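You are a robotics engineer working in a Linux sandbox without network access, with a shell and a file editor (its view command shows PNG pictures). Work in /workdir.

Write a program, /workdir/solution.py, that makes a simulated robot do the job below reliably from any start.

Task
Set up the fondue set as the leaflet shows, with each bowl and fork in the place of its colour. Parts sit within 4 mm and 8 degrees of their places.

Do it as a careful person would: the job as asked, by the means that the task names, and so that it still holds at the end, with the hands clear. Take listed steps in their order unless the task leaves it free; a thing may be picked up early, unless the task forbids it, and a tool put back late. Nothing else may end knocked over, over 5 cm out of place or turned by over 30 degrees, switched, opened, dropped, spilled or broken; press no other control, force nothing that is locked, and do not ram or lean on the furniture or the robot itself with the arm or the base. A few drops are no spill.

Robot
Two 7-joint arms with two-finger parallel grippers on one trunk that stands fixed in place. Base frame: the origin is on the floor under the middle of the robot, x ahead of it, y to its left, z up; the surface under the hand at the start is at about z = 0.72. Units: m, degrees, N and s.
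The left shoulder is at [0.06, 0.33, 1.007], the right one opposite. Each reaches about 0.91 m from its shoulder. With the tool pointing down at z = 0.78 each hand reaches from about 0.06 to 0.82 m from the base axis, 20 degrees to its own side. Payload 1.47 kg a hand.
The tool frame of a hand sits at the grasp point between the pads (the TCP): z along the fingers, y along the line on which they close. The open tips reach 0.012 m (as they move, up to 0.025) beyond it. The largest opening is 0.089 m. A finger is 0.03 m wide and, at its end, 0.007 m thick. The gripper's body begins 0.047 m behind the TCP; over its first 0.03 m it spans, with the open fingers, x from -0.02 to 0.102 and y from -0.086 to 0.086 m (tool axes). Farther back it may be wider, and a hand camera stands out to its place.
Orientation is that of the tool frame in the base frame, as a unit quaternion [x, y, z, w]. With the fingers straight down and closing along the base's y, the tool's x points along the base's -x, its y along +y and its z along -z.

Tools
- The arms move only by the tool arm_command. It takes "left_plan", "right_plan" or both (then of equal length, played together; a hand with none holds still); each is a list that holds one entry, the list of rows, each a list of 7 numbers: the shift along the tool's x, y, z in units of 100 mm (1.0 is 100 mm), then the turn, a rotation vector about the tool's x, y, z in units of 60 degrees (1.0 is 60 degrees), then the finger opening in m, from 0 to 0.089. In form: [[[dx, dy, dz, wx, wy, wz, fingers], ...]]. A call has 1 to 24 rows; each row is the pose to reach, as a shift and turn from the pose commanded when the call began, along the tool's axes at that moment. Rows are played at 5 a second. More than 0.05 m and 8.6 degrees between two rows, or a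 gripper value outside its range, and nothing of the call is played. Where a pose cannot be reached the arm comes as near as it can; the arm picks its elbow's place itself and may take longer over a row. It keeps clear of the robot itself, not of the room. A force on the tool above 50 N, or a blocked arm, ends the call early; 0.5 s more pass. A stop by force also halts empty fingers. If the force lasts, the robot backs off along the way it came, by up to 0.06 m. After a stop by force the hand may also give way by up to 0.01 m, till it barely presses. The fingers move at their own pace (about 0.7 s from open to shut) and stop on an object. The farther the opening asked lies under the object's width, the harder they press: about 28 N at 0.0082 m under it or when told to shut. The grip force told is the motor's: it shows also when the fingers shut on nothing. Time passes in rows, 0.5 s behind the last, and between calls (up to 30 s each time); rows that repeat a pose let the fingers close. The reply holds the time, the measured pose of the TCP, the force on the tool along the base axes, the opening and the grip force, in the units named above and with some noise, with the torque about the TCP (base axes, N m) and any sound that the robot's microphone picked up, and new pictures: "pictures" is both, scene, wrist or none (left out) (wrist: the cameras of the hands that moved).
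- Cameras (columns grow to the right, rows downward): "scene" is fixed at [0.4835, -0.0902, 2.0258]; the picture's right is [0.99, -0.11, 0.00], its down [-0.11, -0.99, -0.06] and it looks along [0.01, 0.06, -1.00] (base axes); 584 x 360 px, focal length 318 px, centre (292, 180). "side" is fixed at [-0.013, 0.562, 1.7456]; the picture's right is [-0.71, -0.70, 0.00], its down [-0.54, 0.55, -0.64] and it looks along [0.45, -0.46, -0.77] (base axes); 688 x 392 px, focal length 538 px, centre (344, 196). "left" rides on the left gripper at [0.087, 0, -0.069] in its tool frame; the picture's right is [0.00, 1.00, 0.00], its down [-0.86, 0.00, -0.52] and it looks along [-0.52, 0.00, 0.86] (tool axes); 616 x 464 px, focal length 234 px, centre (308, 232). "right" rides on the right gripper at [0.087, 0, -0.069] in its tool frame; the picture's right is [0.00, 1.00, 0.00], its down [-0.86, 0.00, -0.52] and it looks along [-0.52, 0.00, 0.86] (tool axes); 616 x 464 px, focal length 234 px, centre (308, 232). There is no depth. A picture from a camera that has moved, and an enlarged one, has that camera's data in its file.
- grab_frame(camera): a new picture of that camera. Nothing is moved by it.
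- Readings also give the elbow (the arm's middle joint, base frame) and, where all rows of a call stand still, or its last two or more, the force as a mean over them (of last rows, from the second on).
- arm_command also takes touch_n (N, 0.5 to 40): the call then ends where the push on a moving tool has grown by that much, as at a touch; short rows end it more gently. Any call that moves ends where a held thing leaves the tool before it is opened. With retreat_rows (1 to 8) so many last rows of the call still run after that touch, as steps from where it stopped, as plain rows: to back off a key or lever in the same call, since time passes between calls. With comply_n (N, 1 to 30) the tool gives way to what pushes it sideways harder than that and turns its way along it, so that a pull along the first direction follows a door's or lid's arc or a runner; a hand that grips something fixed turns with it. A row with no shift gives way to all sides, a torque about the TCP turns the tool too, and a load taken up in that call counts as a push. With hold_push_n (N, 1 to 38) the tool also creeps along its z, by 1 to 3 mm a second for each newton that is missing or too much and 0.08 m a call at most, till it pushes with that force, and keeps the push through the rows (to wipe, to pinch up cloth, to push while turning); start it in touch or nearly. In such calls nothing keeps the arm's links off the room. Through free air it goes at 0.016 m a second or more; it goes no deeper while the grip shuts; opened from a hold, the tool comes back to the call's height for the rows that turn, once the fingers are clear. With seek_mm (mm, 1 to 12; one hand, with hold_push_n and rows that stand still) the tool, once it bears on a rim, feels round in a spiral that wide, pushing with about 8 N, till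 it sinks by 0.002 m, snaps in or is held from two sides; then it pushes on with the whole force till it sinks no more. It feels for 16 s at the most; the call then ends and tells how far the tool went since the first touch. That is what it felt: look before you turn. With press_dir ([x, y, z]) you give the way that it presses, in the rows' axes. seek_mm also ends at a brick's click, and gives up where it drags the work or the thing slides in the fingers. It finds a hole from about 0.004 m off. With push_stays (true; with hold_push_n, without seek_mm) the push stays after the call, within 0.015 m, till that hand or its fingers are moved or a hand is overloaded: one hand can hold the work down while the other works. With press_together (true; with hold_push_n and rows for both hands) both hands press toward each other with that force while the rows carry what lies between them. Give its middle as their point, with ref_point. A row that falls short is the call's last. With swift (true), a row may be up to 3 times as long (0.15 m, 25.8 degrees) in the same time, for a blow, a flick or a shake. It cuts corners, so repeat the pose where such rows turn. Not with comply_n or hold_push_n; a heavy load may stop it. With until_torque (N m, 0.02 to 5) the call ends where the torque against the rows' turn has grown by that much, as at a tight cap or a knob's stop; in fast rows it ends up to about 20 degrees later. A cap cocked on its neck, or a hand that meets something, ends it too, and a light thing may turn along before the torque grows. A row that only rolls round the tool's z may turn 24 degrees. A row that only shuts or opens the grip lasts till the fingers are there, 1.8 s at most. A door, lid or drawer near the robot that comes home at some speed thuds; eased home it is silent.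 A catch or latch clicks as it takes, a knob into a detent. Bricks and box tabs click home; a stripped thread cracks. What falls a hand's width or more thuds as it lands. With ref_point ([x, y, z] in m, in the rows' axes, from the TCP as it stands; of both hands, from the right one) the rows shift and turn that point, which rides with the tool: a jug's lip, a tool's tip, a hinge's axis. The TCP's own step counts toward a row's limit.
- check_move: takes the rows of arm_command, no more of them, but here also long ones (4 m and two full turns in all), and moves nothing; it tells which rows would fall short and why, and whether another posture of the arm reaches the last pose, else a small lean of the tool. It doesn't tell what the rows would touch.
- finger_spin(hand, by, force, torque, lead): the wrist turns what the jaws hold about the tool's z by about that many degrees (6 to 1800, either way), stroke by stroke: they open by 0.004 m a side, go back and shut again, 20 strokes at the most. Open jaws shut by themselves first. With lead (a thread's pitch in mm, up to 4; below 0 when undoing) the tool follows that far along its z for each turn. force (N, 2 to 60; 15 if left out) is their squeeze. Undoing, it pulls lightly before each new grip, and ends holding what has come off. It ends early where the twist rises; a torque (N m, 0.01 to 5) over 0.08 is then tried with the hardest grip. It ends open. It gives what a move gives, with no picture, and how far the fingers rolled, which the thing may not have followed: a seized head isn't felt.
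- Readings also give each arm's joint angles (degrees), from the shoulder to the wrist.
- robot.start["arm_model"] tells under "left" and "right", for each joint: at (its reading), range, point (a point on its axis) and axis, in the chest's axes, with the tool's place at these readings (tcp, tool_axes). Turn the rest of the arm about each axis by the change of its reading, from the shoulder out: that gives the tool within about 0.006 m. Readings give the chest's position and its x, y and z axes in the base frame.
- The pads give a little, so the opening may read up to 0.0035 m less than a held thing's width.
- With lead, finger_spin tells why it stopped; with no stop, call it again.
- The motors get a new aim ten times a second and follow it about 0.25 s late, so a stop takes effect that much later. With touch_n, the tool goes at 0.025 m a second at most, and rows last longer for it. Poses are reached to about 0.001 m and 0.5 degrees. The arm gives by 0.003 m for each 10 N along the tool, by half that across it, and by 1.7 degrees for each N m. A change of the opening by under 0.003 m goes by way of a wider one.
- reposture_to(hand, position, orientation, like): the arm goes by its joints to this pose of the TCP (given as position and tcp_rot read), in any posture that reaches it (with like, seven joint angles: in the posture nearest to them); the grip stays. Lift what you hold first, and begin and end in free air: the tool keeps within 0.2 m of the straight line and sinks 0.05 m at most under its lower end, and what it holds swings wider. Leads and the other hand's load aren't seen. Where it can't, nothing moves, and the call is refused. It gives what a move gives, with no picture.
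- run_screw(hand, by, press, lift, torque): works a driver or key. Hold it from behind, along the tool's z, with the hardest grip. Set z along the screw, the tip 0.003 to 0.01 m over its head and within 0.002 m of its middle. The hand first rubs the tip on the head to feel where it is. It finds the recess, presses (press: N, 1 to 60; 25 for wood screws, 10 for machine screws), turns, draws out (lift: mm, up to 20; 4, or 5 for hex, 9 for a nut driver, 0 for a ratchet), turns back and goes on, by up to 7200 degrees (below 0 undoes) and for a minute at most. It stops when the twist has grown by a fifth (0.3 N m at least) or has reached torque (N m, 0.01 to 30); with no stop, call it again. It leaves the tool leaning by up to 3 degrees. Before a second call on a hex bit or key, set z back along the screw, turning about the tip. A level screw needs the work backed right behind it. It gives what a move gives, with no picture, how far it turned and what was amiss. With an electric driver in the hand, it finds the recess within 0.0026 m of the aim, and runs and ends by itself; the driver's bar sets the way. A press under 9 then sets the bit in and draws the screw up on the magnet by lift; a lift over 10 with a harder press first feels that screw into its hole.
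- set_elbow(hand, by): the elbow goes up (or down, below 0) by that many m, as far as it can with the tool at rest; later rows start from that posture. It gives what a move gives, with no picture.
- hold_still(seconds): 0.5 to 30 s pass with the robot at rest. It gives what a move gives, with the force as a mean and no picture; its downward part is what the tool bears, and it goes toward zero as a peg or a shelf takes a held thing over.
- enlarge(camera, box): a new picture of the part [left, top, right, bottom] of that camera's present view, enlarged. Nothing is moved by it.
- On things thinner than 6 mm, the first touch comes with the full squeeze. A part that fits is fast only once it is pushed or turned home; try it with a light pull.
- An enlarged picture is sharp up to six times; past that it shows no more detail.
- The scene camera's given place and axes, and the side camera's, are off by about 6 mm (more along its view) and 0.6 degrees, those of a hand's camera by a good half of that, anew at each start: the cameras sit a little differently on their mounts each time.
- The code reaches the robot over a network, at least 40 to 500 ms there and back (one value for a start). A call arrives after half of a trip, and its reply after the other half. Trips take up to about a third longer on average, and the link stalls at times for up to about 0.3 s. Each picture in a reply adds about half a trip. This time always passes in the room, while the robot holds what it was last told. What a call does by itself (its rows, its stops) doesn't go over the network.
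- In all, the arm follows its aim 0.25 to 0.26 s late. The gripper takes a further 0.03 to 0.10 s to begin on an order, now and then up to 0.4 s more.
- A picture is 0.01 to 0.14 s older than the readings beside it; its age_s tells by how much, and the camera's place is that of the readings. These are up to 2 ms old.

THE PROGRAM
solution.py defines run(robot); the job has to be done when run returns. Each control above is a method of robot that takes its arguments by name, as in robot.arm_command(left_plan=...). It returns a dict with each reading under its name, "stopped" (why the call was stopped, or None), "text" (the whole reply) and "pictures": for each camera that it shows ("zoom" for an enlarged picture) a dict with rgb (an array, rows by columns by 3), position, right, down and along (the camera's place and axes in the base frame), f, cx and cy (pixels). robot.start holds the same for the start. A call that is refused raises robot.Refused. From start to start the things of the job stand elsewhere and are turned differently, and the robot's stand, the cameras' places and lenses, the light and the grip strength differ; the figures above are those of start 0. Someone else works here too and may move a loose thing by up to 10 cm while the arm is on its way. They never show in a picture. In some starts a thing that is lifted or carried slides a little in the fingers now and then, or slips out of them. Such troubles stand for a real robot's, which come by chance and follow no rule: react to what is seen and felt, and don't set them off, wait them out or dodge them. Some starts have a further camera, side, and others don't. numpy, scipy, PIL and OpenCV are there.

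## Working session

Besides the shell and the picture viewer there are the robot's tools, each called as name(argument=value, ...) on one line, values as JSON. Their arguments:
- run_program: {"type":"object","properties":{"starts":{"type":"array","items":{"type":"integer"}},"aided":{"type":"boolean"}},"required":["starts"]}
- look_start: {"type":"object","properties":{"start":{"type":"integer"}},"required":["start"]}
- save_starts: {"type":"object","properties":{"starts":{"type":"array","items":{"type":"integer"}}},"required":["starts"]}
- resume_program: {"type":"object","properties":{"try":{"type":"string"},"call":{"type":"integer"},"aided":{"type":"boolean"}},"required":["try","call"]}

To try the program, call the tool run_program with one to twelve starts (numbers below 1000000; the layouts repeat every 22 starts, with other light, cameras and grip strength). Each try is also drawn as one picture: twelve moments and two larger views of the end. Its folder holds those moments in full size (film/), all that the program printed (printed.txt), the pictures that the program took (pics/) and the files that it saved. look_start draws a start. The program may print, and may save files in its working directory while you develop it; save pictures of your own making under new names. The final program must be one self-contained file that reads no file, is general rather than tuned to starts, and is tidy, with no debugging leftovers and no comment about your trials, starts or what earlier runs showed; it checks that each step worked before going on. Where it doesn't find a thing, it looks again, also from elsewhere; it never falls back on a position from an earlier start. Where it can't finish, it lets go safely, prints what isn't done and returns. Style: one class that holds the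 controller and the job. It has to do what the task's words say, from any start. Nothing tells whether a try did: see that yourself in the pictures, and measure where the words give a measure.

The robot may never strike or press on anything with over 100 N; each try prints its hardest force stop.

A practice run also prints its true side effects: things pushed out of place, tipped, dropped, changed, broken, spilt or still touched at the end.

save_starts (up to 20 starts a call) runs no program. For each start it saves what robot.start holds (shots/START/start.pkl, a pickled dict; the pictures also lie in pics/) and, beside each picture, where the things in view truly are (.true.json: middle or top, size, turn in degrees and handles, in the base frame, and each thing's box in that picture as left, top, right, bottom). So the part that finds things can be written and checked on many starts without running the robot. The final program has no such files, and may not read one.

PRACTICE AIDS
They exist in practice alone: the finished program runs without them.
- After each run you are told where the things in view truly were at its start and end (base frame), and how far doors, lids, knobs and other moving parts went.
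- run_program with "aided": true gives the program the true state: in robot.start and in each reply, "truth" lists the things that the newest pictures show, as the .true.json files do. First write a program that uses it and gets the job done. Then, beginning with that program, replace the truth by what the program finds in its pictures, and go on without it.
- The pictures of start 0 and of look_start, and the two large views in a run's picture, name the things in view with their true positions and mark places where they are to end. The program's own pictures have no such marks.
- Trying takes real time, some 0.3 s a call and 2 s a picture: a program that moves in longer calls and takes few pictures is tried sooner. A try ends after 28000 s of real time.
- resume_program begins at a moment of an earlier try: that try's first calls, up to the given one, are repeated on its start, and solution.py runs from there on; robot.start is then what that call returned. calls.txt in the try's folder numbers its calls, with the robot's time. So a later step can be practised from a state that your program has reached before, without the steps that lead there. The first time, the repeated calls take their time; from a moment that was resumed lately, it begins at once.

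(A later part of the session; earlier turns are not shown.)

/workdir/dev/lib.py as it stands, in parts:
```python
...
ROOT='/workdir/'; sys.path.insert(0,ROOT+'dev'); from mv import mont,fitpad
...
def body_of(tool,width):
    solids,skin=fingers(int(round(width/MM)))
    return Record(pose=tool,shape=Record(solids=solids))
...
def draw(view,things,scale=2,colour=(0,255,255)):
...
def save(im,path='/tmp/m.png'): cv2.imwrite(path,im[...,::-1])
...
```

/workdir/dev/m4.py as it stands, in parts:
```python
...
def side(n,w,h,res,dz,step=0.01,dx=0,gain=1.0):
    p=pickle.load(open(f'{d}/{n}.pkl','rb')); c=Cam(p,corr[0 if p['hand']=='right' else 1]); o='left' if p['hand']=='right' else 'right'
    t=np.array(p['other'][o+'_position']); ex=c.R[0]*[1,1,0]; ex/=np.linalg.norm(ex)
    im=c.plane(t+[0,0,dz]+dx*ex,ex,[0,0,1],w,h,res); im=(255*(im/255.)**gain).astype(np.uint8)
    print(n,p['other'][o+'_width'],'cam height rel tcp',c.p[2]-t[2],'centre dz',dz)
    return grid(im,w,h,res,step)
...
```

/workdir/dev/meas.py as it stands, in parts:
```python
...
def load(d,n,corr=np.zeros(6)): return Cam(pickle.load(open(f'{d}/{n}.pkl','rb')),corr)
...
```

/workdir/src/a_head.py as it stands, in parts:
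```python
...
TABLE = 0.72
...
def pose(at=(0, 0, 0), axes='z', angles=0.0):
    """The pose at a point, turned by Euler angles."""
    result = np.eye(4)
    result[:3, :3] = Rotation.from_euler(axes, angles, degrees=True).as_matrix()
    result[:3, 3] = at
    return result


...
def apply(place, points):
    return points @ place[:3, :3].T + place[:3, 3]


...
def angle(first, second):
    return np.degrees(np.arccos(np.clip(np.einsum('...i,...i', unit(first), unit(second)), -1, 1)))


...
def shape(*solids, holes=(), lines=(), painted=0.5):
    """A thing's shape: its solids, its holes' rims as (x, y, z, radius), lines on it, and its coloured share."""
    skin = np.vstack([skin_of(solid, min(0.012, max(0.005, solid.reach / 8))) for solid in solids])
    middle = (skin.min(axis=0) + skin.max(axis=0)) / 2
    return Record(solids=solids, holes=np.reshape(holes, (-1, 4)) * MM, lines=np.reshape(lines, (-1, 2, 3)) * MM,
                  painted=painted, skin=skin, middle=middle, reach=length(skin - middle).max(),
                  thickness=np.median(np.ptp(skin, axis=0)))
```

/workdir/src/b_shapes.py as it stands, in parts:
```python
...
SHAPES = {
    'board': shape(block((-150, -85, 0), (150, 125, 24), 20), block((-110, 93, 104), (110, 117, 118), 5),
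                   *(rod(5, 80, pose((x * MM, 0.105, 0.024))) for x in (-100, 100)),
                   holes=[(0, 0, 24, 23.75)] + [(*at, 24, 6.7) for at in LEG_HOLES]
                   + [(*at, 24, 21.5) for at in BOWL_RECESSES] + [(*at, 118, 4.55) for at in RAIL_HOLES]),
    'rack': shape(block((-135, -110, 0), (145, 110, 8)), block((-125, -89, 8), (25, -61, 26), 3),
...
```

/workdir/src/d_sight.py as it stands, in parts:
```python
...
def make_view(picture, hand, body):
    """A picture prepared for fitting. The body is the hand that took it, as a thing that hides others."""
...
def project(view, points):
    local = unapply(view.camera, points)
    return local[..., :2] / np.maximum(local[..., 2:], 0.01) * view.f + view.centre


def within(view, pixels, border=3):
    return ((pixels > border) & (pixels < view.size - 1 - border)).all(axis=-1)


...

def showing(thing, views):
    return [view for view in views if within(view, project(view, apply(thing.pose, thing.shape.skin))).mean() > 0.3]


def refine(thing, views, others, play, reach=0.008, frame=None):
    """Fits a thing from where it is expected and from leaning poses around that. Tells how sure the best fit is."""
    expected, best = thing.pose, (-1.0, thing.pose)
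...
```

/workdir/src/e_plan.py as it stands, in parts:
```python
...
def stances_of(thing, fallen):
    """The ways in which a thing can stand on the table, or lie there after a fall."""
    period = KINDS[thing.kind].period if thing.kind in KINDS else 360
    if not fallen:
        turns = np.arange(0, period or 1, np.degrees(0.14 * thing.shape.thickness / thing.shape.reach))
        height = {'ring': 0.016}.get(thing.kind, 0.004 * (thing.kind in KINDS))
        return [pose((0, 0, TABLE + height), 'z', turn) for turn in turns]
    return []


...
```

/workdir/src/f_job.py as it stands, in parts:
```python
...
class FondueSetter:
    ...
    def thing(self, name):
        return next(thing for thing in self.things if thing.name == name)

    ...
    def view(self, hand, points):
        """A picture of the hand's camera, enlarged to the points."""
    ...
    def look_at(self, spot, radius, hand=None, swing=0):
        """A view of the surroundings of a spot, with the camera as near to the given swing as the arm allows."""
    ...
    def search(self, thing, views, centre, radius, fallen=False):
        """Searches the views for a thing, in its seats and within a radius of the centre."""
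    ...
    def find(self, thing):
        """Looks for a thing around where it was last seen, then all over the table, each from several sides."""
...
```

```bash
cd /workdir && cat src/f_job.py; cat dev/trace.py
```

```text
# ---------------------------------------------------------------- the job

SURE = 0.42
SURVEY = {'right': [(0.42, -0.45, TABLE), (0.72, -0.45, TABLE), (0.84, -0.04, 0.80), (0.52, -0.06, TABLE)],
          'left': [(0.44, 0.24, TABLE), (0.73, 0.27, TABLE)]}
PARKING = {'right': tool_pose([0.33, -0.55, 1.12, -30, 0, 0]), 'left': tool_pose([0.33, 0.55, 1.12, 30, 0, 0])}
LINE_OF_SIGHT = np.array([-np.sin(np.radians(15)), 0, np.cos(np.radians(15))])
FEELERS = [np.zeros(3)] + [radius * np.array([np.cos(turn), np.sin(turn), 0])
                           for radius in (1.6 * MM,) for turn in np.radians([0, 180, 60, 240, 120, 300])]


class FondueSetter:
    """Drives the arms and sets up the fondue set. A step that goes wrong raises RuntimeError."""

    def __init__(self, robot):
        self.robot = robot
        self.reading = robot.start
        self.shoulders = {hand: np.add(robot.start['arm_model'][hand]['point'][0], robot.start['chest position'])
                          for hand in HANDS}
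        self.cameras = {hand: between(self.tool(hand), camera_pose(robot.start['pictures'][hand])) for hand in HANDS}
        self.mounts = {hand: np.eye(4) for hand in HANDS}
        self.openings = dict.fromkeys(HANDS, WIDEST)
        self.active = None
        self.load = None
        self.spoilt = []
        self.parts = [self.new_thing(*step) for step in STEPS]
        self.things = [self.new_thing(name) for name in ('board', 'rack', 'tray', 'leaflet')] + self.parts

    @staticmethod
    def new_thing(name, colour=None, carrier=None, seat=None):
        return Record(kind=name, shape=SHAPES[name], colour=colour, carrier=carrier, seat=seat, pose=None, base=None,
                      name=f'{colour} {name}' if name in ('bowl', 'fork') else name, last_seen=None, done=False)

    def thing(self, name):
        return next(thing for thing in self.things if thing.name == name)

    def known(self, but=None):
        return [thing for thing in self.things if thing.pose is not None and thing is not but]

    # ------------------------------------------------------------ moving

    def tool(self, hand):
        result = shifted(np.eye(4), self.reading[f'{hand}_position'])
        result[:3, :3] = Rotation.from_quat(self.reading[f'{hand}_tcp_rot']).as_matrix()
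        return result

    def play(self, hand, poses, **options):
        """Takes the tool through the poses and lets it settle. Tells why it stopped early, if it did."""
        poses = [*poses, poses[-1]]
        for first in range(0, len(poses), 24):
            steps = [between(self.tool(hand), place) for place in poses[first:first + 24]]
            rows = [[*(step[:3, 3] / 0.1).tolist(), *(turn_of(step) / 60).tolist(), self.openings[hand]] for step in steps]
            self.reading = self.robot.arm_command(**{f'{hand}_plan': [rows]}, pictures='none', **options)
            if self.load:
                self.check_load()
            if self.reading['stopped']:
                return self.reading['stopped']
        return None

    def slide(self, hand, target, step=0.02, **options):
        return self.play(hand, glide(self.tool(hand), target, step), **options)

    def set_fingers(self, hand, opening):
        self.openings[hand] = float(opening)
        self.play(hand, [self.tool(hand)] * 2)

    def has_reached(self, hand, target, distance=0.008):
        error = between(self.tool(hand), target)
        return length(error[:3, 3]) < distance and length(turn_of(error)) < 3

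    def travel(self, hand, target):
        """Takes the tool to a pose on a way that is clear, with the other arm out of the way."""
        if self.active != hand:
            if self.active:
                self.travel(self.active, PARKING[self.active])
            self.active = hand
        carried, opening = np.zeros((0, 3)), max(self.openings[hand], self.reading[f'{hand}_width'])
        if self.load:
            carried = apply(np.linalg.inv(self.load.grasp.place), self.load.part.shape.skin)
            carried = np.vstack([carried, carried - 0.01 * target[2, :3]])
        for _ in range(3):
            path = clear_path(self.shoulders[hand], self.tool(hand), target, opening, carried,
                              self.known(self.load and self.load.part), 0.025 if self.load else 0.038)
            if path is None:
                break
            self.play(hand, path)
            if self.has_reached(hand, target):
                return
            self.straighten(hand)
        self.spoilt.append(target)
        raise RuntimeError(f'the {hand} hand found no way')

    def straighten(self, hand):
        """Gives the arm its usual posture where the tool is."""
        tool = self.tool(hand)
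        try:
            self.reading = self.robot.reposture_to(
                hand=hand, position=tool[:3, 3].tolist(), orientation=Rotation.from_matrix(tool[:3, :3]).as_quat().tolist(),
                like=arm_posture(self.shoulders[hand], tool[None]).joints[0].tolist())
        except self.robot.Refused:
            pass

    # ------------------------------------------------------------ looking

    def view(self, hand, points):
        """A picture of the hand's camera, enlarged to the points."""
        plain = self.robot.start['pictures'][hand]
        local = unapply(self.tool(hand) @ self.cameras[hand] @ self.mounts[hand], points)
        pixels = local[:, :2] / np.maximum(local[:, 2:], 0.02) * plain['f'] + [plain['cx'], plain['cy']]
        size = np.array(plain['rgb'].shape[1::-1])
        box = np.r_[np.clip(pixels.min(axis=0) - 10, 0, size - 100), np.clip(pixels.max(axis=0) + 10, 100, size)]
        picture = self.robot.enlarge(camera=hand, box=box.astype(int).tolist())['pictures']['zoom']
        body = Record(pose=camera_pose(picture) @ np.linalg.inv(self.cameras[hand]),
                      shape=Record(solids=fingers(round(self.reading[f'{hand}_width'] / MM))[0]))
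        view = make_view(picture, hand, body)
        view.camera = view.given @ self.mounts[hand]
        return view

    def look_at(self, spot, radius, hand=None, swing=0):
        """A view of the surroundings of a spot, with the camera as near to the given swing as the arm allows."""
        spot, distance = np.array(spot), max(0.24, 1.85 * radius)
        hand = hand or min(HANDS, key=lambda name: length(spot - self.shoulders[name]) - 0.1 * (name == self.active))
        shoulder = self.shoulders[hand]
        choices = np.array(list(itertools.product(range(-90, 91, 15), range(0, 51, 10), (1, 1.25))), float)
        tools = tool_pose(np.c_[np.zeros((len(choices), 3)), choices[:, 0] + heading(spot - shoulder), choices[:, 1],
                                np.zeros(len(choices))])
        tools[:, :3, 3] = spot - np.einsum('nij,nj->ni', tools[:, :3, :3],
                                           LINE_OF_SIGHT * distance * choices[:, 2:] + self.cameras[hand][:3, 3])
        costs = (strain(arm_posture(shoulder, tools)) + np.abs(choices[:, 0] - swing) / 40 + np.abs(choices[:, 1] - 15) / 40
                 + 3 * choices[:, 2])
        for index in np.argsort(costs)[:np.isfinite(costs).sum()]:
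            if free_room(arm_skin(shoulder, tools[[index]], WIDEST), self.known(), 0.03) >= 0.03:
                self.openings[hand] = WIDEST
                self.travel(hand, tools[index])
                return self.view(hand, circle(radius, spot, 0.02)[0])
        raise RuntimeError(f'the {hand} hand cannot look there')

    def carry_along(self, thing, before):
        """Moves what sits in a thing as the thing has moved from an earlier pose."""
        for part in self.known():
            if part.base is thing:
                earlier, part.pose = part.pose, thing.pose @ between(before, part.pose)
                self.carry_along(part, earlier)

    def measure(self, thing, views, play, reach=0.008, frame=None):
        """Corrects a thing's pose by the views. Tells whether they show it about where it was expected."""
        before = thing.pose
        if refine(thing, views, self.known(), play, reach, frame) < SURE:
            thing.pose = before
            return False
        self.carry_along(thing, before)
        return True

    def seats_for(self, part):
        """The free seats that a part of this kind fits, as the carrier and the place in it."""
        seats = [(self.thing(other.carrier), other.seat) for other in self.parts if other.kind == part.kind]
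        seats += [(self.thing('rack'), seat) for seat in RACK_SEATS.get(part.kind, ())]
        return [(base, seat) for base, seat in seats if base.pose is not None and (base.done or base.kind not in KINDS)
                and not any(length(other.pose[:3, 3] - self.seat_pose(base, seat)[:3, 3]) < 0.008
                            for other in self.known(part) if other.kind == part.kind)]

    def seat_pose(self, base, seat, spin=0):
        along = heading(base.pose[:3, 1]) if base.kind == 'rack' else heading(self.thing('board').pose[:3, 0])
        return pose(apply(base.pose, np.array(seat) * MM), 'z', along + spin)

    def search(self, thing, views, centre, radius, fallen=False):
        """Searches the views for a thing, in its seats and within a radius of the centre."""
        others, before = self.known(thing), thing.last_seen
        sure, place, thing.base = 0, None, None
        for base, seat in self.seats_for(thing) if thing.kind in RACK_SEATS else ():
            thing.pose = self.seat_pose(base, seat)
            if (score := refine(thing, showing(thing, views), others, SEATED, 0.004)) > max(sure, SURE):
                sure, place, thing.base = score, thing.pose, base
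        thing.pose = place
        if place is None and (fallen or thing.kind not in RACK_SEATS):
            sure = locate(thing, views, others, stances_of(thing, fallen), np.array(centre), radius,
                          LOOSE if thing.kind in KINDS else FLAT * [1, 1, 300, 1, 1, 1])
        if sure < SURE:
            thing.pose = None
        elif before is not None and thing.kind not in KINDS:
            self.carry_along(thing, before)
        return thing.pose is not None

    def lose(self, thing):
        thing.last_seen, thing.pose, thing.done = thing.pose, None, False

    def find(self, thing):
        """Looks for a thing around where it was last seen, then all over the table, each from several sides."""
        spots = [(spot, 0.25, swing) for swing in (45, -45) for hand in HANDS for spot in SURVEY[hand]]
        if thing.last_seen is not None:
            near = np.r_[apply(thing.last_seen, thing.shape.middle)[:2], TABLE + 0.02]
            spots = [(near, 0.12 + thing.shape.reach, swing) for swing in (0, 70, -70)] + spots
        for spot, radius, swing in spots:
            try:
                view = self.look_at(spot, radius, swing=swing)
            except RuntimeError:
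                continue
            if self.search(thing, [view], spot, radius) or self.search(thing, [view], spot, radius, fallen=True):
                return
        raise RuntimeError(f'the {thing.name} is not to be seen')

    def survey(self):
        """Looks the table over, calibrates the hand cameras on the board and finds all things."""
        views = [self.look_at(spot, 0.25, hand) for hand in HANDS for spot in SURVEY[hand]]
        board = self.thing('board')
        if not self.search(board, views[3:5], (0.57, -0.05, TABLE), 0.3):
            self.find(board)
        middle = apply(board.pose, board.shape.middle) - 0.03 * UP
        close = [self.look_at(middle, 0.18, hand, swing) for hand in HANDS[::-1] for swing in (-75, 0, 75)]
        board.pose[2, 3] = TABLE
        for reach in (0.015, 0.004):
            fit(board, close, [], FLAT, reach, mounts=self.mounts)
        if certainty(board, close, []) < 0.6:
            raise RuntimeError('the cameras could not be calibrated on the board')
        for view in views:
            view.camera = view.given @ self.mounts[view.hand]
        missing = [thing for thing in sorted(self.things[1:], key=lambda thing: -thing.shape.reach)
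                   if not self.search(thing, views, (0.6, -0.1, TABLE), 0.65)]
        for thing in missing:
            self.find(thing)

    # ------------------------------------------------------------ handling

    def goals_in(self, base, seat, spins):
        return [Record(base=base, seat=seat, spin=spin, cost=0.0, pose=self.seat_pose(base, seat, spin)) for spin in spins]

    def plan(self, part, held=None):
        """The next move for a part: into its place, or to a stop on the way from which that is easier."""
        hands = [held.hand] if held else sorted(HANDS, key=lambda hand: hand != self.active)
        shoulders = {hand: self.shoulders[hand] for hand in hands}
        finals = self.goals_in(self.thing(part.carrier), part.seat, range(0, 360, KINDS[part.kind].period or 10))
        move = best_move(part, finals, shoulders, self.known(), self.spoilt, held=held and held.grasp)
        limit = move.cost if move else np.inf
        for stops in self.stops_for(part) if limit > 4 else ():
            first = best_move(part, stops, shoulders, self.known(), self.spoilt, limit - 3, held and held.grasp)
            if first:
                parked = Record(**{**vars(part), 'pose': first.goal.pose})
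                second = best_move(parked, finals, self.shoulders, self.known(part), self.spoilt, limit - 2 - first.cost)
                if second:
                    move, limit = first, 2 + first.cost + second.cost
        if not move:
            raise RuntimeError(f'no hand can bring the {part.name} to its place')
        return move

    def stops_for(self, part):
        """Places where a part can wait to be gripped anew, in groups that serve the next move alike."""
        period = KINDS[part.kind].period
        for base, seat in self.seats_for(part):
            for spin in range(0, period or 1, 30):
                yield self.goals_in(base, seat, range(spin, spin + 360, period or 10))

    def pick(self, part):
        """Measures a part from close above, grips it and lifts it."""
        for _ in range(4):
            move = self.plan(part)
            hand, grasp, expected = move.hand, move.grasp, part.pose
            self.openings[hand] = grasp.width + ROOM
            self.travel(hand, self.above(part, grasp))
            skin = apply(part.pose, part.shape.skin)
            view = self.view(hand, np.vstack([skin, circle(part.shape.thickness / 2 + 0.02, skin.mean(axis=0), 0.01)[0]]))
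            if not self.measure(part, [view], 2 * SEATED if part.base else LOOSE):
                self.lose(part)
                raise RuntimeError(f'the {part.name} is not where it was')
            target = part.pose @ grasp.place
            if length(apply(part.pose, part.shape.skin) - skin).max() < 0.012 and np.isfinite(
                    crowding(self.shoulders[hand], target, self.openings[hand], self.known())):
                break
        else:
            raise RuntimeError(f'the {part.name} cannot be measured')
        self.slide(hand, shifted(self.above(part, grasp), -0.02 * way_in(target)))
        self.slide(hand, target, 0.01, touch_n=4)
        if self.has_reached(hand, target, 0.0035):
            self.set_fingers(hand, 0)
        if abs(self.reading[f'{hand}_width'] - grasp.width) > 0.0045:
            self.spoilt.append(target)
            self.set_fingers(hand, grasp.width + ROOM)
            self.slide(hand, self.above(part, grasp))
            raise RuntimeError(f'the grip on the {part.name} missed')
        grasp.place = grasp.place @ pose(between(target, self.tool(hand))[:3, 3] * [1, 0, 1])
        self.load = Record(part=part, hand=hand, grasp=grasp, width=self.reading[f'{hand}_width'])
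        rise = HOVER + (KINDS[part.kind].depth if part.base else 0.01)
        part.base, part.done = None, False
        if self.slide(hand, shifted(self.tool(hand), rise * UP), 0.01, touch_n=20):
            raise RuntimeError(f'the {part.name} does not come free')
        return move

    def above(self, part, grasp):
        """The tool's pose on its way to a grasp, with the fingertips well over the part."""
        tool = part.pose @ grasp.place
        tips = apply(tool, fingers(round(grasp.width / MM))[1])[:, 2].min()
        return shifted(tool, (apply(part.pose, part.shape.skin)[:, 2].max() - tips + 0.03) * way_in(tool))

    def check_load(self):
        """Follows the held part with the tool, and notices when the fingers have lost it."""
        load = self.load
        load.part.pose = self.tool(load.hand) @ np.linalg.inv(load.grasp.place)
        if self.reading[f'{load.hand}_width'] < 0.4 * load.width:
            self.load = None
            self.lose(load.part)
            raise RuntimeError(f'the {load.part.name} slipped out of the fingers')

    def sight_in(self, goal):
        """Measures the seat and the held part in one picture. Tells the tool's pose that seats the part."""
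        part, hand, grasp = self.load.part, self.load.hand, self.load.grasp
        mouth = goal.pose[:3, 3] + KINDS[part.kind].depth * UP
        view = self.view(hand, np.vstack([apply(part.pose, part.shape.skin), circle(0.07, mouth, 0.01)[0]]))
        carrier = goal.base if goal.base.kind not in KINDS else self.thing('board')
        if not self.measure(carrier, [view], FLAT * [0.03, 0.03, 1, 1, 1, 0.03], 0.004, pose(mouth)):
            raise RuntimeError(f'the {carrier.name} is not where it was')
        tool = view.body.pose
        part.pose = tool @ np.linalg.inv(grasp.place)
        pads = pose(apply(tool, grasp.contact), 'z', heading(tool[:3, 1]) - 90)
        if not self.measure(part, [view], HELD, 0.008, pads):
            raise RuntimeError(f'the {part.name} is not to be seen in the hand')
        grasp.place = between(part.pose, tool)
        goal.pose = self.seat_pose(goal.base, goal.seat, goal.spin)
        return goal.pose @ grasp.place

    def set_in(self, seated, depth):
        """Lowers the held part into its seat, and feels around if it lands on the rim. Tells whether it went in."""
        hand = self.load.hand
        for aside in FEELERS:
            self.slide(hand, shifted(seated, aside + (depth + 0.003) * UP), 0.01)
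            sinks = np.arange(0, depth + 0.0041, 0.002 if depth < 0.02 else 0.005)
            self.play(hand, [shifted(seated, aside * np.clip((0.065 - sink) / 0.025, 0, 1) + (depth - sink) * UP)
                             for sink in sinks], touch_n=5)
            if self.tool(hand)[2, 3] - seated[2, 3] < 0.45 * depth:
                return True
        self.slide(hand, shifted(seated, (depth + HOVER) * UP), 0.01)
        return False

    def put(self, goal):
        """Brings the held part over its seat, sets it in and lets go."""
        part, hand, grasp = self.load.part, self.load.hand, self.load.grasp
        depth = KINDS[part.kind].depth
        self.travel(hand, shifted(goal.pose @ grasp.place, (depth + HOVER) * UP))
        for _ in range(3):
            seated = self.sight_in(goal)
            self.slide(hand, shifted(seated, (depth + 0.008) * UP), 0.01)
            if self.set_in(self.sight_in(goal), depth):
                break
        else:
            raise RuntimeError(f'the {part.name} does not go into its seat')
        self.let_go()
        part.pose, part.base = goal.pose, goal.base
        self.check_seat(part, goal, self.view(hand, np.vstack([apply(part.pose, part.shape.skin),
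                                                               circle(0.05, part.pose[:3, 3], 0.01)[0]])))

    def let_go(self):
        load, self.load = self.load, None
        self.set_fingers(load.hand, load.grasp.width + ROOM)
        self.slide(load.hand, self.above(load.part, load.grasp), 0.01)

    def check_seat(self, part, goal, view):
        """Measures a part that was let go, and notes whether it sits in its place."""
        if not self.measure(part, [view], 3 * SEATED):
            self.lose(part)
            raise RuntimeError(f'the {part.name} is not where it was set')
        distance, turn = misplacement(part, goal.pose)
        if distance > 0.0035 or turn > 6:
            part.base = None
            raise RuntimeError(f'the {part.name} does not sit properly')
        part.pose = pose(np.r_[part.pose[:2, 3], goal.pose[2, 3]], 'z', heading(part.pose[:3, 0]))
        self.measure(part, [view], SEATED * [1, 1, 0.01, 0.01, 0.01, 1], 0.003)
        distance, turn = misplacement(part, self.seat_pose(self.thing(part.carrier), part.seat))
        part.done = distance < 0.0035 and turn < 6

    def set_up(self, part):
        """Brings a part to its place, starting over after each setback."""
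        self.spoilt = []
        for _ in range(8):
            try:
                if part.pose is None:
                    self.find(part)
                if not part.done:
                    self.put(self.pick(part).goal)
                if part.done:
                    return
            except RuntimeError as setback:
                print(f'Setback: {setback}.')
                if self.load:
                    raise
        raise RuntimeError(f'the {part.name} could not be set in its place')

    def work(self):
        try:
            self.survey()
            for part in self.parts:
                self.set_up(part)
            self.travel(self.active, PARKING[self.active])
        except (RuntimeError, self.robot.Refused) as trouble:
            print(f'Stopped: {trouble}.')
        left_over = [part.name for part in self.parts if not part.done]
        print(f'Not done: {", ".join(left_over)}.' if left_over else 'The fondue set is set up.')


def run(robot):
    FondueSetter(robot).work()


# ======== development trace (not part of the final program)
import pickle, time, traceback
_log = open('log.txt', 'w'); _views = []; _state = Record(truth=[], calls=0, job=None, t0=time.time())
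def say(*a): print(f"[{_state.calls} {_state.job.reading.get('time_s', 0):.0f}s]", *a, file=_log, flush=True)
_NAMES = {'cup': 'candle cup', 'tea light': 'tea light', 'ring': 'pot ring', 'pot': 'fondue pot', 'lid': 'fondue lid', 'leg': 'stand leg', 'board': 'fondue board'}
def true_of(t):
    n = _NAMES.get(t.kind, f'{t.colour} dip bowl' if t.kind == 'bowl' else f'{t.colour} fondue fork')
    c = [x for x in _state.truth if x['name'] == n]
    return min(c, key=lambda x: length(np.array(x['centre']) - apply(t.pose, t.shape.middle))) if c and t.pose is not None else None
def versus(t):
    if t.pose is None: return 'lost'
    x = true_of(t); s = f"{apply(t.pose, t.shape.middle).round(4)} tilt {angle(t.pose[:3, 2], UP):.1f} yaw {heading(t.pose[:3, 0]):.1f}"
    if x: s += f" | err {((apply(t.pose, t.shape.middle) - x['centre']) / MM).round(1)} true tilt {x['tilt']} yaw {x['yaw']}"
    return s
class Proxy:
    def __init__(s, r): s._r = r
    def __getattr__(s, n):
        f = getattr(s._r, n)
        if n in ('start', 'Refused'): return f
        def g(**k):
            _state.calls += 1
            try: r = f(**k)
            except s._r.Refused as e: say('REFUSED', n, e); raise
            if r.get('truth') is not None and r.get('pictures'): _state.truth = r['truth']
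            if n == 'arm_command':
                h = 'right' if 'right_plan' in k else 'left'; J = _state.job; T0 = J.tool(h); row = k[h + '_plan'][0][-1]
                want = T0 @ nudge(np.r_[np.array(row[:3]) * 0.1, np.radians(row[3:6]) * 60]); old = J.reading; J.reading = r; T = J.tool(h); J.reading = old
                q = np.array(r[h + '_joint angles']); nat = arm_posture(J.shoulders[h], T[None]).joints[0]
                say(f"   {h[0]} n{len(k[h + '_plan'][0])} {'T%g' % k['touch_n'] if 'touch_n' in k else ''} at {coordinates_of(T)[:3].round(4)} {coordinates_of(T)[3:].round(1)} miss {((T[:3, 3] - want[:3, 3]) / MM).round(1)} {length(turn_of(between(T, want))):.1f} w {r[h + '_width'] / MM:.1f} F {r[h + '_ft_force']} dq {np.abs(wrapped(q - nat)).max():.0f}",
                    ('STOP ' + str(r['stopped'])) if r['stopped'] else '', *[f'{a}={b}' for a, b in r.items() if 'sound' in a or 'heard' in a], q.round().tolist() if r['stopped'] and 'touch' not in r['stopped'] else '')
            elif n != 'enlarge': say('  ', n, r['stopped'])
            return r
        return g
def wrap(name, after=None, before=None):
    f = getattr(FondueSetter, name)
    def g(self, *a, **k):
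        if before: before(self, *a, **k)
        r = f(self, *a, **k)
        if after: after(self, r, *a, **k)
        return r
    setattr(FondueSetter, name, g)
def snapshot(J): return [(t.name, t.kind, t.colour, None if t.pose is None else t.pose.copy()) for t in J.things]
def after_view(J, v, hand, pts):
    v.call = _state.calls
    _views.append(dict(call=_state.calls, hand=hand, mount=J.mounts[hand].copy(), tool=v.body.pose, width=J.reading[hand + '_width'], before=snapshot(J), truth=_state.truth, fits=[], held=J.load.part.name if J.load else None))
wrap('view', after_view)
_refine = refine
def refine(thing, views, others, play, reach=0.008, frame=None):
    p0 = thing.pose; r = _refine(thing, views, others, play, reach, frame); _state.sure = r; _state.last = (p0, thing.pose, play, reach, frame); return r
def after_measure(J, r, t, views, *a, **k):
    say('measure', t.name, 'OK' if r else 'FAILED', f'{_state.sure:.2f} moved {((apply(_state.last[1], t.shape.middle) - apply(_state.last[0], t.shape.middle)) / MM).round(1)}', versus(t))
    _views[-1]['fits'].append((t.name, *_state.last, _state.sure))
wrap('measure', after_measure)
wrap('search', lambda J, r, t, *a, **k: say('search', t.name, r, versus(t), f'cpu {time.process_time():.0f}'))
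wrap('plan', lambda J, m, p, *a, **k: say('PLAN', p.name, m.hand, f'lean {coordinates_of(m.grasp.place)[4]:.0f} width {m.grasp.width / MM:.0f} cost {m.cost:.2f} to {m.goal.base.name} {m.goal.seat} spin {m.goal.spin} cpu {time.process_time():.0f}'))
wrap('set_in', lambda J, r, seated, d: say('set_in', r, f'left {(J.tool(J.load.hand)[2, 3] - seated[2, 3]) / MM:.1f}'))
wrap('survey', lambda J, r: say('mounts', [np.r_[m[:3, 3] / MM, turn_of(m)].round(2) for m in J.mounts.values()]))
_print = print
def print(*a, **k):
    _print(*a, **k)
    if 'file' not in k: say('PRINT', *a)
def run(robot):
    J = _state.job = FondueSetter(Proxy(robot))
    try: J.work()
    except Exception: say(traceback.format_exc()); _print(traceback.format_exc()[-600:])
    finally:
        pickle.dump(dict(views=_views, end=snapshot(J), mounts=J.mounts), open('trace.pkl', 'wb')); say(f'real {time.time() - _state.t0:.0f}s cpu {time.process_time():.0f}s')
```

```bash
cd /workdir && cat dev/lib.py; cat dev/build.sh; ls runs/011_start0/pics | head -50; cat runs/011_start0/calls.txt | head -40
```

```text
import pickle,sys,time,json,glob,os
ROOT='/workdir/'; sys.path.insert(0,ROOT+'dev'); from mv import mont,fitpad
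for f in ('a_head','b_shapes','c_arm','d_sight','e_plan','f_job'): exec(compile(open(ROOT+f'src/{f}.py').read(),f,'exec'))
def body_of(tool,width):
    solids,skin=fingers(int(round(width/MM)))
    return Record(pose=tool,shape=Record(solids=solids))
def load_views(path):
    out={}
    for p in pickle.load(open(path,'rb')):
        v=make_view(p,p['hand'],body_of(camera_pose(p)@np.linalg.inv(p['mount']),p['width'])); v.rgb=p['rgb']; v.name=p['name']; out[p['name']]=v
    return out
def draw(view,things,scale=2,colour=(0,255,255)):
    im=cv2.resize(np.ascontiguousarray(view.rgb),None,fx=scale,fy=scale,interpolation=cv2.INTER_CUBIC)
    for t in things:
        if t.pose is None: continue
        d=length(t.pose[:3,3]-view.camera[:3,3])/view.f
        P,_=outline(t,view.camera[:3,3],max(4*d,0.002),[view.body]+[o for o in things if o.pose is not None])
        for u in project(view,P):
            if np.abs(u).max()<3000: cv2.circle(im,tuple(int(x) for x in ((u+0.5)*scale-0.5)*16),16,colour,-1,cv2.LINE_AA,4)
    return im
def truth(s):
    out={}
    for ss in (s,s+22):
      for f in sorted(glob.glob(ROOT+f'shots/{ss}/pics/*.true.json')):
        for t in json.load(open(f))['things']: out[(t['name'],tuple(np.round(t['centre'],2)))]=t
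    return list(out.values())
def save(im,path='/tmp/m.png'): cv2.imwrite(path,im[...,::-1])
def rectify(view,frame,xs,ys,scale=3,grid=10):
    """frame plane z=0; x range xs, y range ys (mm); picture right = +x, up = +y"""
    X,Y=np.meshgrid(np.arange(xs[0],xs[1],1/scale),np.arange(ys[1],ys[0],-1/scale))
    im=sample(view.rgb,project(view,apply(frame,np.stack([X,Y,0*X],-1)*MM)),cv2.INTER_CUBIC)
    return im
def gridon(im,xs,ys,scale,grid=10,label=2):
    im=np.ascontiguousarray(im,np.uint8); o=im.copy()
    for x in range(int(np.ceil(xs[0]/grid))*grid,xs[1],grid):
        u=int(round((x-xs[0])*scale)); cv2.line(o,(u,0),(u,im.shape[0]),(0,255,255),1)
        if x%(grid*label)==0: cv2.putText(im,str(x),(u+1,12),0,0.4,(255,255,0),1); cv2.putText(o,str(x),(u+1,12),0,0.4,(255,255,0),1)
    for y in range(int(np.ceil(ys[0]/grid))*grid,ys[1],grid):
        v=int(round((ys[1]-y)*scale)); cv2.line(o,(0,v),(im.shape[1],v),(0,255,255),1)
        if y%(grid*label)==0: cv2.putText(im,str(y),(1,v-2),0,0.4,(255,255,0),1); cv2.putText(o,str(y),(1,v-2),0,0.4,(255,255,0),1)
    return cv2.addWeighted(im,0.75,o,0.25,0)
def calibrated(s):
    V=load_views(ROOT+f'runs/010_start{s}/views.pkl'); mounts,bp=pickle.load(open(ROOT+f'dev/cal{s}.pkl','rb'))
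    for v in V.values(): v.camera=v.given@mounts[v.hand]
    return V,bp
def crop(view,thing,others=(),size=300,over=True,grow=1.5):
    c=project(view,apply(thing.pose,thing.shape.middle)); d=length(apply(thing.pose,thing.shape.middle)-view.camera[:3,3])
    r=grow*thing.shape.reach*view.f/d; k=size/2/r
    M=np.array([[k,0,size/2-k*c[0]],[0,k,size/2-k*c[1]]])
    im=cv2.warpAffine(np.ascontiguousarray(view.rgb),M,(size,size),flags=cv2.INTER_CUBIC)
    if over:
        P,_=outline(thing,view.camera[:3,3],max(7/k*d/view.f,0.0005),[view.body,*others])
        for u in project(view,P): cv2.circle(im,tuple(int(x) for x in (M@np.r_[u,1])*16),12,(0,255,255),-1,cv2.LINE_AA,4)
    return im
#!/bin/bash
# usage: build.sh [extra dev files...]
cd /workdir; cat src/a_head.py src/b_shapes.py src/c_arm.py src/d_sight.py src/e_plan.py src/f_job.py "$@" > solution.py; python -m py_compile solution.py && wc -l solution.py
000_left.json
000_left.png
000_right.json
000_right.png
000_scene.json
000_scene.png
000_side.json
000_side.png
004_zoom.json
004_zoom.png
006_zoom.json
006_zoom.png
009_zoom.json
009_zoom.png
011_zoom.json
011_zoom.png
017_zoom.json
017_zoom.png
019_zoom.json
019_zoom.png
022_zoom.json
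022_zoom.png
024_zoom.json
024_zoom.png
027_zoom.json
027_zoom.png
034_zoom.json
034_zoom.png
036_zoom.json
036_zoom.png
039_zoom.json
039_zoom.png
042_zoom.json
042_zoom.png
1 5.4 s arm_command
2 7.2 s arm_command
3 7.2 s enlarge
4 9.7 s arm_command
5 9.7 s enlarge
6 12.9 s arm_command
7 12.9 s enlarge
8 15.4 s arm_command
9 15.4 s enlarge
10 19.3 s arm_command
11 24.6 s arm_command
12 26.2 s arm_command
13 26.3 s enlarge
14 28.7 s arm_command
15 28.8 s enlarge
16 37.6 s arm_command
17 37.6 s enlarge
18 41.3 s arm_command
19 41.3 s enlarge
20 45.4 s arm_command
21 45.4 s enlarge
22 50.9 s arm_command
23 53.0 s arm_command
24 58.4 s arm_command
25 59.9 s arm_command
26 60.0 s enlarge
27 63.2 s arm_command
28 63.3 s enlarge
29 66.9 s arm_command
30 67.0 s enlarge
31 100.5 s arm_command
32 100.6 s enlarge
```

View /workdir/start0/pics/000_side.png

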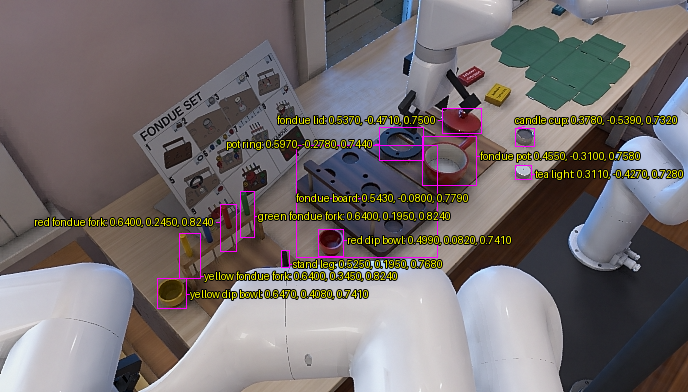

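```bash
cd /workdir && cat >> dev/lib.py <<'EOF'
def load_run(name):
    d=sorted(glob.glob(ROOT+f'runs/{name}*'))[0]; T=pickle.load(open(d+'/trace.pkl','rb')); out=[]
    for meta,f in zip(T['views'],sorted(glob.glob(d+'/pics/*_zoom.png'),key=lambda f:int(os.path.basename(f).split('_')[0]))):
        out.append((meta,f))
    return T,out
def run_view(entry,mounts=None):
    meta,f=entry; p=json.load(open(f[:-4]+'.json')); p['rgb']=np.ascontiguousarray(cv2.imread(f)[...,::-1])
    if 'focal_px' in p: pass
    p=norm_pic(p)
    v=make_view(p,meta['hand'],body_of(meta['tool'],meta['width'])); v.rgb=p['rgb']; v.camera=v.given@(mounts[v.hand] if mounts else meta['mount']); v.meta=meta; v.file=f
    return v
def things_from(snap):
    return [Record(name=n,kind=k,colour=c,shape=SHAPES[k],pose=p,base=None,carrier=None,done=False) for n,k,c,p in snap]
EOF
cat runs/011_start0/pics/017_zoom.json
```

```text
{"position": [0.4786, 0.2306, 1.1795], "right": [-0.2327, -0.9726, 0.0047], "down": [-0.905, 0.2183, 0.365], "along": [-0.3561, 0.0807, -0.931], "f": 378.8, "cx": 311.2, "cy": 376.4, "age_s": 0.106}
```

```bash
cd /workdir && sed -i 's/^    if .focal_px. in p: pass$//; s/^    p=norm_pic(p)$//' dev/lib.py && cat > /tmp/a.py <<'EOF'
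exec(open('/workdir/dev/lib.py').read())
T,E=load_run('011'); th=things_from(T['end'])
V=[run_view(e,T['mounts']) for e in E]
ims=[draw(V[i],th,scale=1) for i in (4,5,3,6)]
save(np.vstack([np.hstack(ims[:2]),np.hstack(ims[2:])]))
EOF
python /tmp/a.py
```

```text
(no output)
```

View /tmp/m.png

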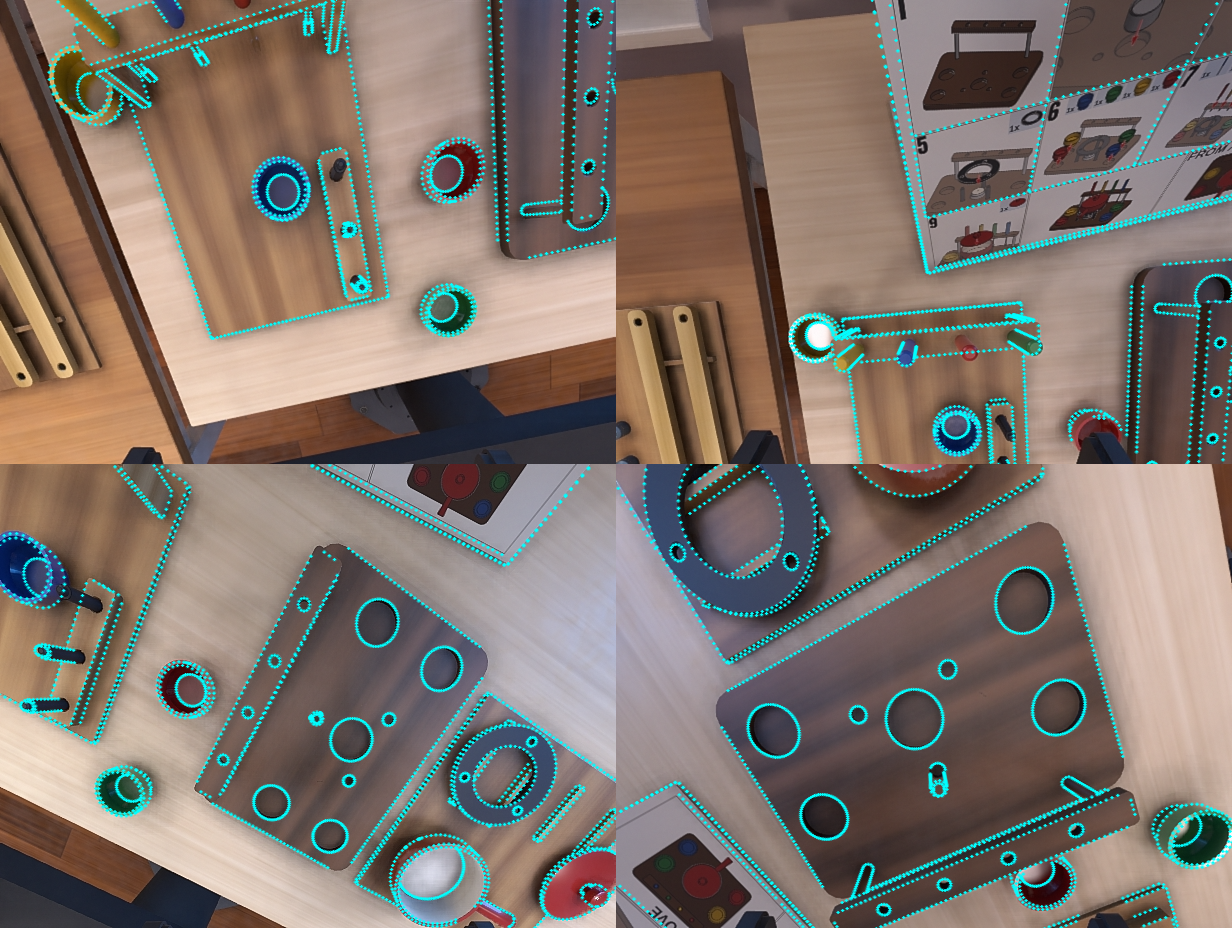

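```bash
cd /workdir && python - <<'EOF'
import re
p='src/d_sight.py'; s=open(p).read()
s=s.replace('''def showing(thing, views):
    return [view for view in views if within(view, project(view, apply(thing.pose, thing.shape.skin))).mean() > 0.3]
''','''def showing(thing, views):
    """The views that show enough of a thing, and a slender one from its side."""
    skin = apply(thing.pose, thing.shape.skin)
    return [view for view in views if within(view, project(view, skin)).mean() > 0.5 - thing.shape.reach
            and (thing.shape.thickness > 0.02 or 14 < angle(view.camera[:3, 3] - skin.mean(axis=0), thing.pose[:3, 2]))]
''')
open(p,'w').write(s)
p='src/f_job.py'; s=open(p).read()
s=s.replace('''    def look_at(self, spot, radius, hand=None, swing=0):
        """A view of the surroundings of a spot, with the camera as near to the given swing as the arm allows."""''','''    def look_at(self, spot, radius, hand=None, swing=0, lean=15):
        """A view of the surroundings of a spot, with the tool as near to the swing and lean as the arm allows."""''')
s=s.replace("range(0, 51, 10), (1, 1.25))), float)","range(0, 61, 10), (1, 1.25))), float)")
s=s.replace("np.abs(choices[:, 1] - 15) / 40","np.abs(choices[:, 1] - lean) / 20")
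s=s.replace('''        missing = [thing for thing in sorted(self.things[1:], key=lambda thing: -thing.shape.reach)
                   if not self.search(thing, views, (0.6, -0.1, TABLE), 0.65)]
''','''        rack = self.thing('rack')
        if not self.search(rack, views, (0.6, -0.1, TABLE), 0.65):
            self.find(rack)
        views += [self.look_at(apply(rack.pose, rack.shape.middle), 0.19, swing=swing, lean=45) for swing in (-30, 30)]
        missing = [thing for thing in sorted(self.things, key=lambda thing: -thing.shape.reach)
                   if thing.pose is None and not self.search(thing, views, (0.6, -0.1, TABLE), 0.65)]
''')
open(p,'w').write(s)
p='src/e_plan.py'; s=open(p).read()
s=s.replace('''        return [pose((0, 0, TABLE + height), 'z', turn) for turn in turns]
    return []
''','''        return [pose((0, 0, TABLE + height), 'z', turn) for turn in turns]
    return [pose((0, 0, TABLE + 0.006), 'xz', (90, turn)) for turn in range(0, 360, 10)]
''')
open(p,'w').write(s)
EOF
dev/build.sh dev/trace.py
```

```text
1263 solution.py
```

run_program(starts=[0], aided=true)

```text
start 0: the program ran to its end; ended at 1581 s after 709 calls; force stops 0; side effects: none; picture: runs/012_start0/film.png
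truly, at the start (base frame, m): fondue board middle [0.543, -0.08, 0.779], turned -1.0 degrees; stand leg middle [0.415, 0.195, 0.768], turned -90.0 degrees; stand leg middle [0.47, 0.195, 0.768], turned -90.0 degrees; stand leg middle [0.525, 0.195, 0.768], turned -90.0 degrees; candle cup middle [0.378, -0.539, 0.732], turned 54.0 degrees; tea light middle [0.311, -0.427, 0.728], turned -75.0 degrees; pot ring middle [0.597, -0.278, 0.744], turned -90.0 degrees; fondue pot middle [0.455, -0.31, 0.758], turned 0.0 degrees; fondue lid middle [0.537, -0.471, 0.75], turned -90.0 degrees; red dip bowl middle [0.499, 0.082, 0.741], turned -45.0 degrees; red fondue fork middle [0.64, 0.245, 0.824], turned -90.0 degrees; yellow dip bowl middle [0.647, 0.408, 0.741], turned -33.0 degrees; yellow fondue fork middle [0.64, 0.345, 0.824], turned -90.0 degrees; green dip bowl middle [0.36, 0.1, 0.741], turned -15.0 degrees; green fondue fork middle [0.64, 0.195, 0.824], turned -90.0 degrees; blue dip bowl middle [0.521, 0.252, 0.749], turned -32.0 degrees
truly, at the end (base frame, m): fondue board middle [0.543, -0.08, 0.779], turned -1.0 degrees; stand leg middle [0.583, -0.125, 0.77], turned -90.0 degrees; stand leg middle [0.502, -0.123, 0.77], turned -91.0 degrees; stand leg middle [0.544, -0.053, 0.77], turned -91.0 degrees; candle cup middle [0.544, -0.101, 0.744], turned 55.0 degrees; tea light middle [0.544, -0.101, 0.756], turned -76.0 degrees; pot ring middle [0.543, -0.101, 0.804], turned -121.0 degrees; fondue pot middle [0.449, -0.31, 0.758], turned 1.0 degrees; fondue lid middle [0.534, -0.471, 0.75], turned -87.0 degrees; red dip bowl middle [0.43, -0.141, 0.753], turned -46.0 degrees; red fondue fork middle [0.64, 0.244, 0.824], turned -90.0 degrees; yellow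 dip bowl middle [0.432, -0.056, 0.753], turned 63.0 degrees; yellow fondue fork middle [0.641, 0.343, 0.824], turned -90.0 degrees; green dip bowl middle [0.655, -0.06, 0.753], turned -24.0 degrees; green fondue fork middle [0.559, 0.127, 0.727], turned -70.0 degrees; blue dip bowl middle [0.655, -0.145, 0.753], turned -23.0 degrees
Setback: the grip on the ring missed.
Setback: the grip on the ring missed.
Setback: the grip on the ring missed.
Setback: the grip on the ring missed.
Setback: the blue bowl does not sit properly.
Setback: the blue bowl does not sit properly.
Setback: the green bowl slipped out of the fingers.
Setback: the green bowl does not sit properly.
Setback: the yellow bowl does not sit properly.
Setback: the yellow bowl does not sit properly.
Setback: the yellow bowl does not sit properly.
Setback: the red bowl is not where it was.
Setback: the green fork slipped out of the fingers.
Setback: the green fork is not to be seen.
Setback: the green fork is not to be seen.
Setback: the green fork is not to be seen.
Setback: the green fork is not to be seen.
Setback: the green fork is not to be seen.
Setback: the green fork is not to be seen.
Setback: the green fork is not to be seen.
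Stopped: the green fork could not be set in its place.
Not done: green fork, yellow fork, red fork, pot, lid.
```

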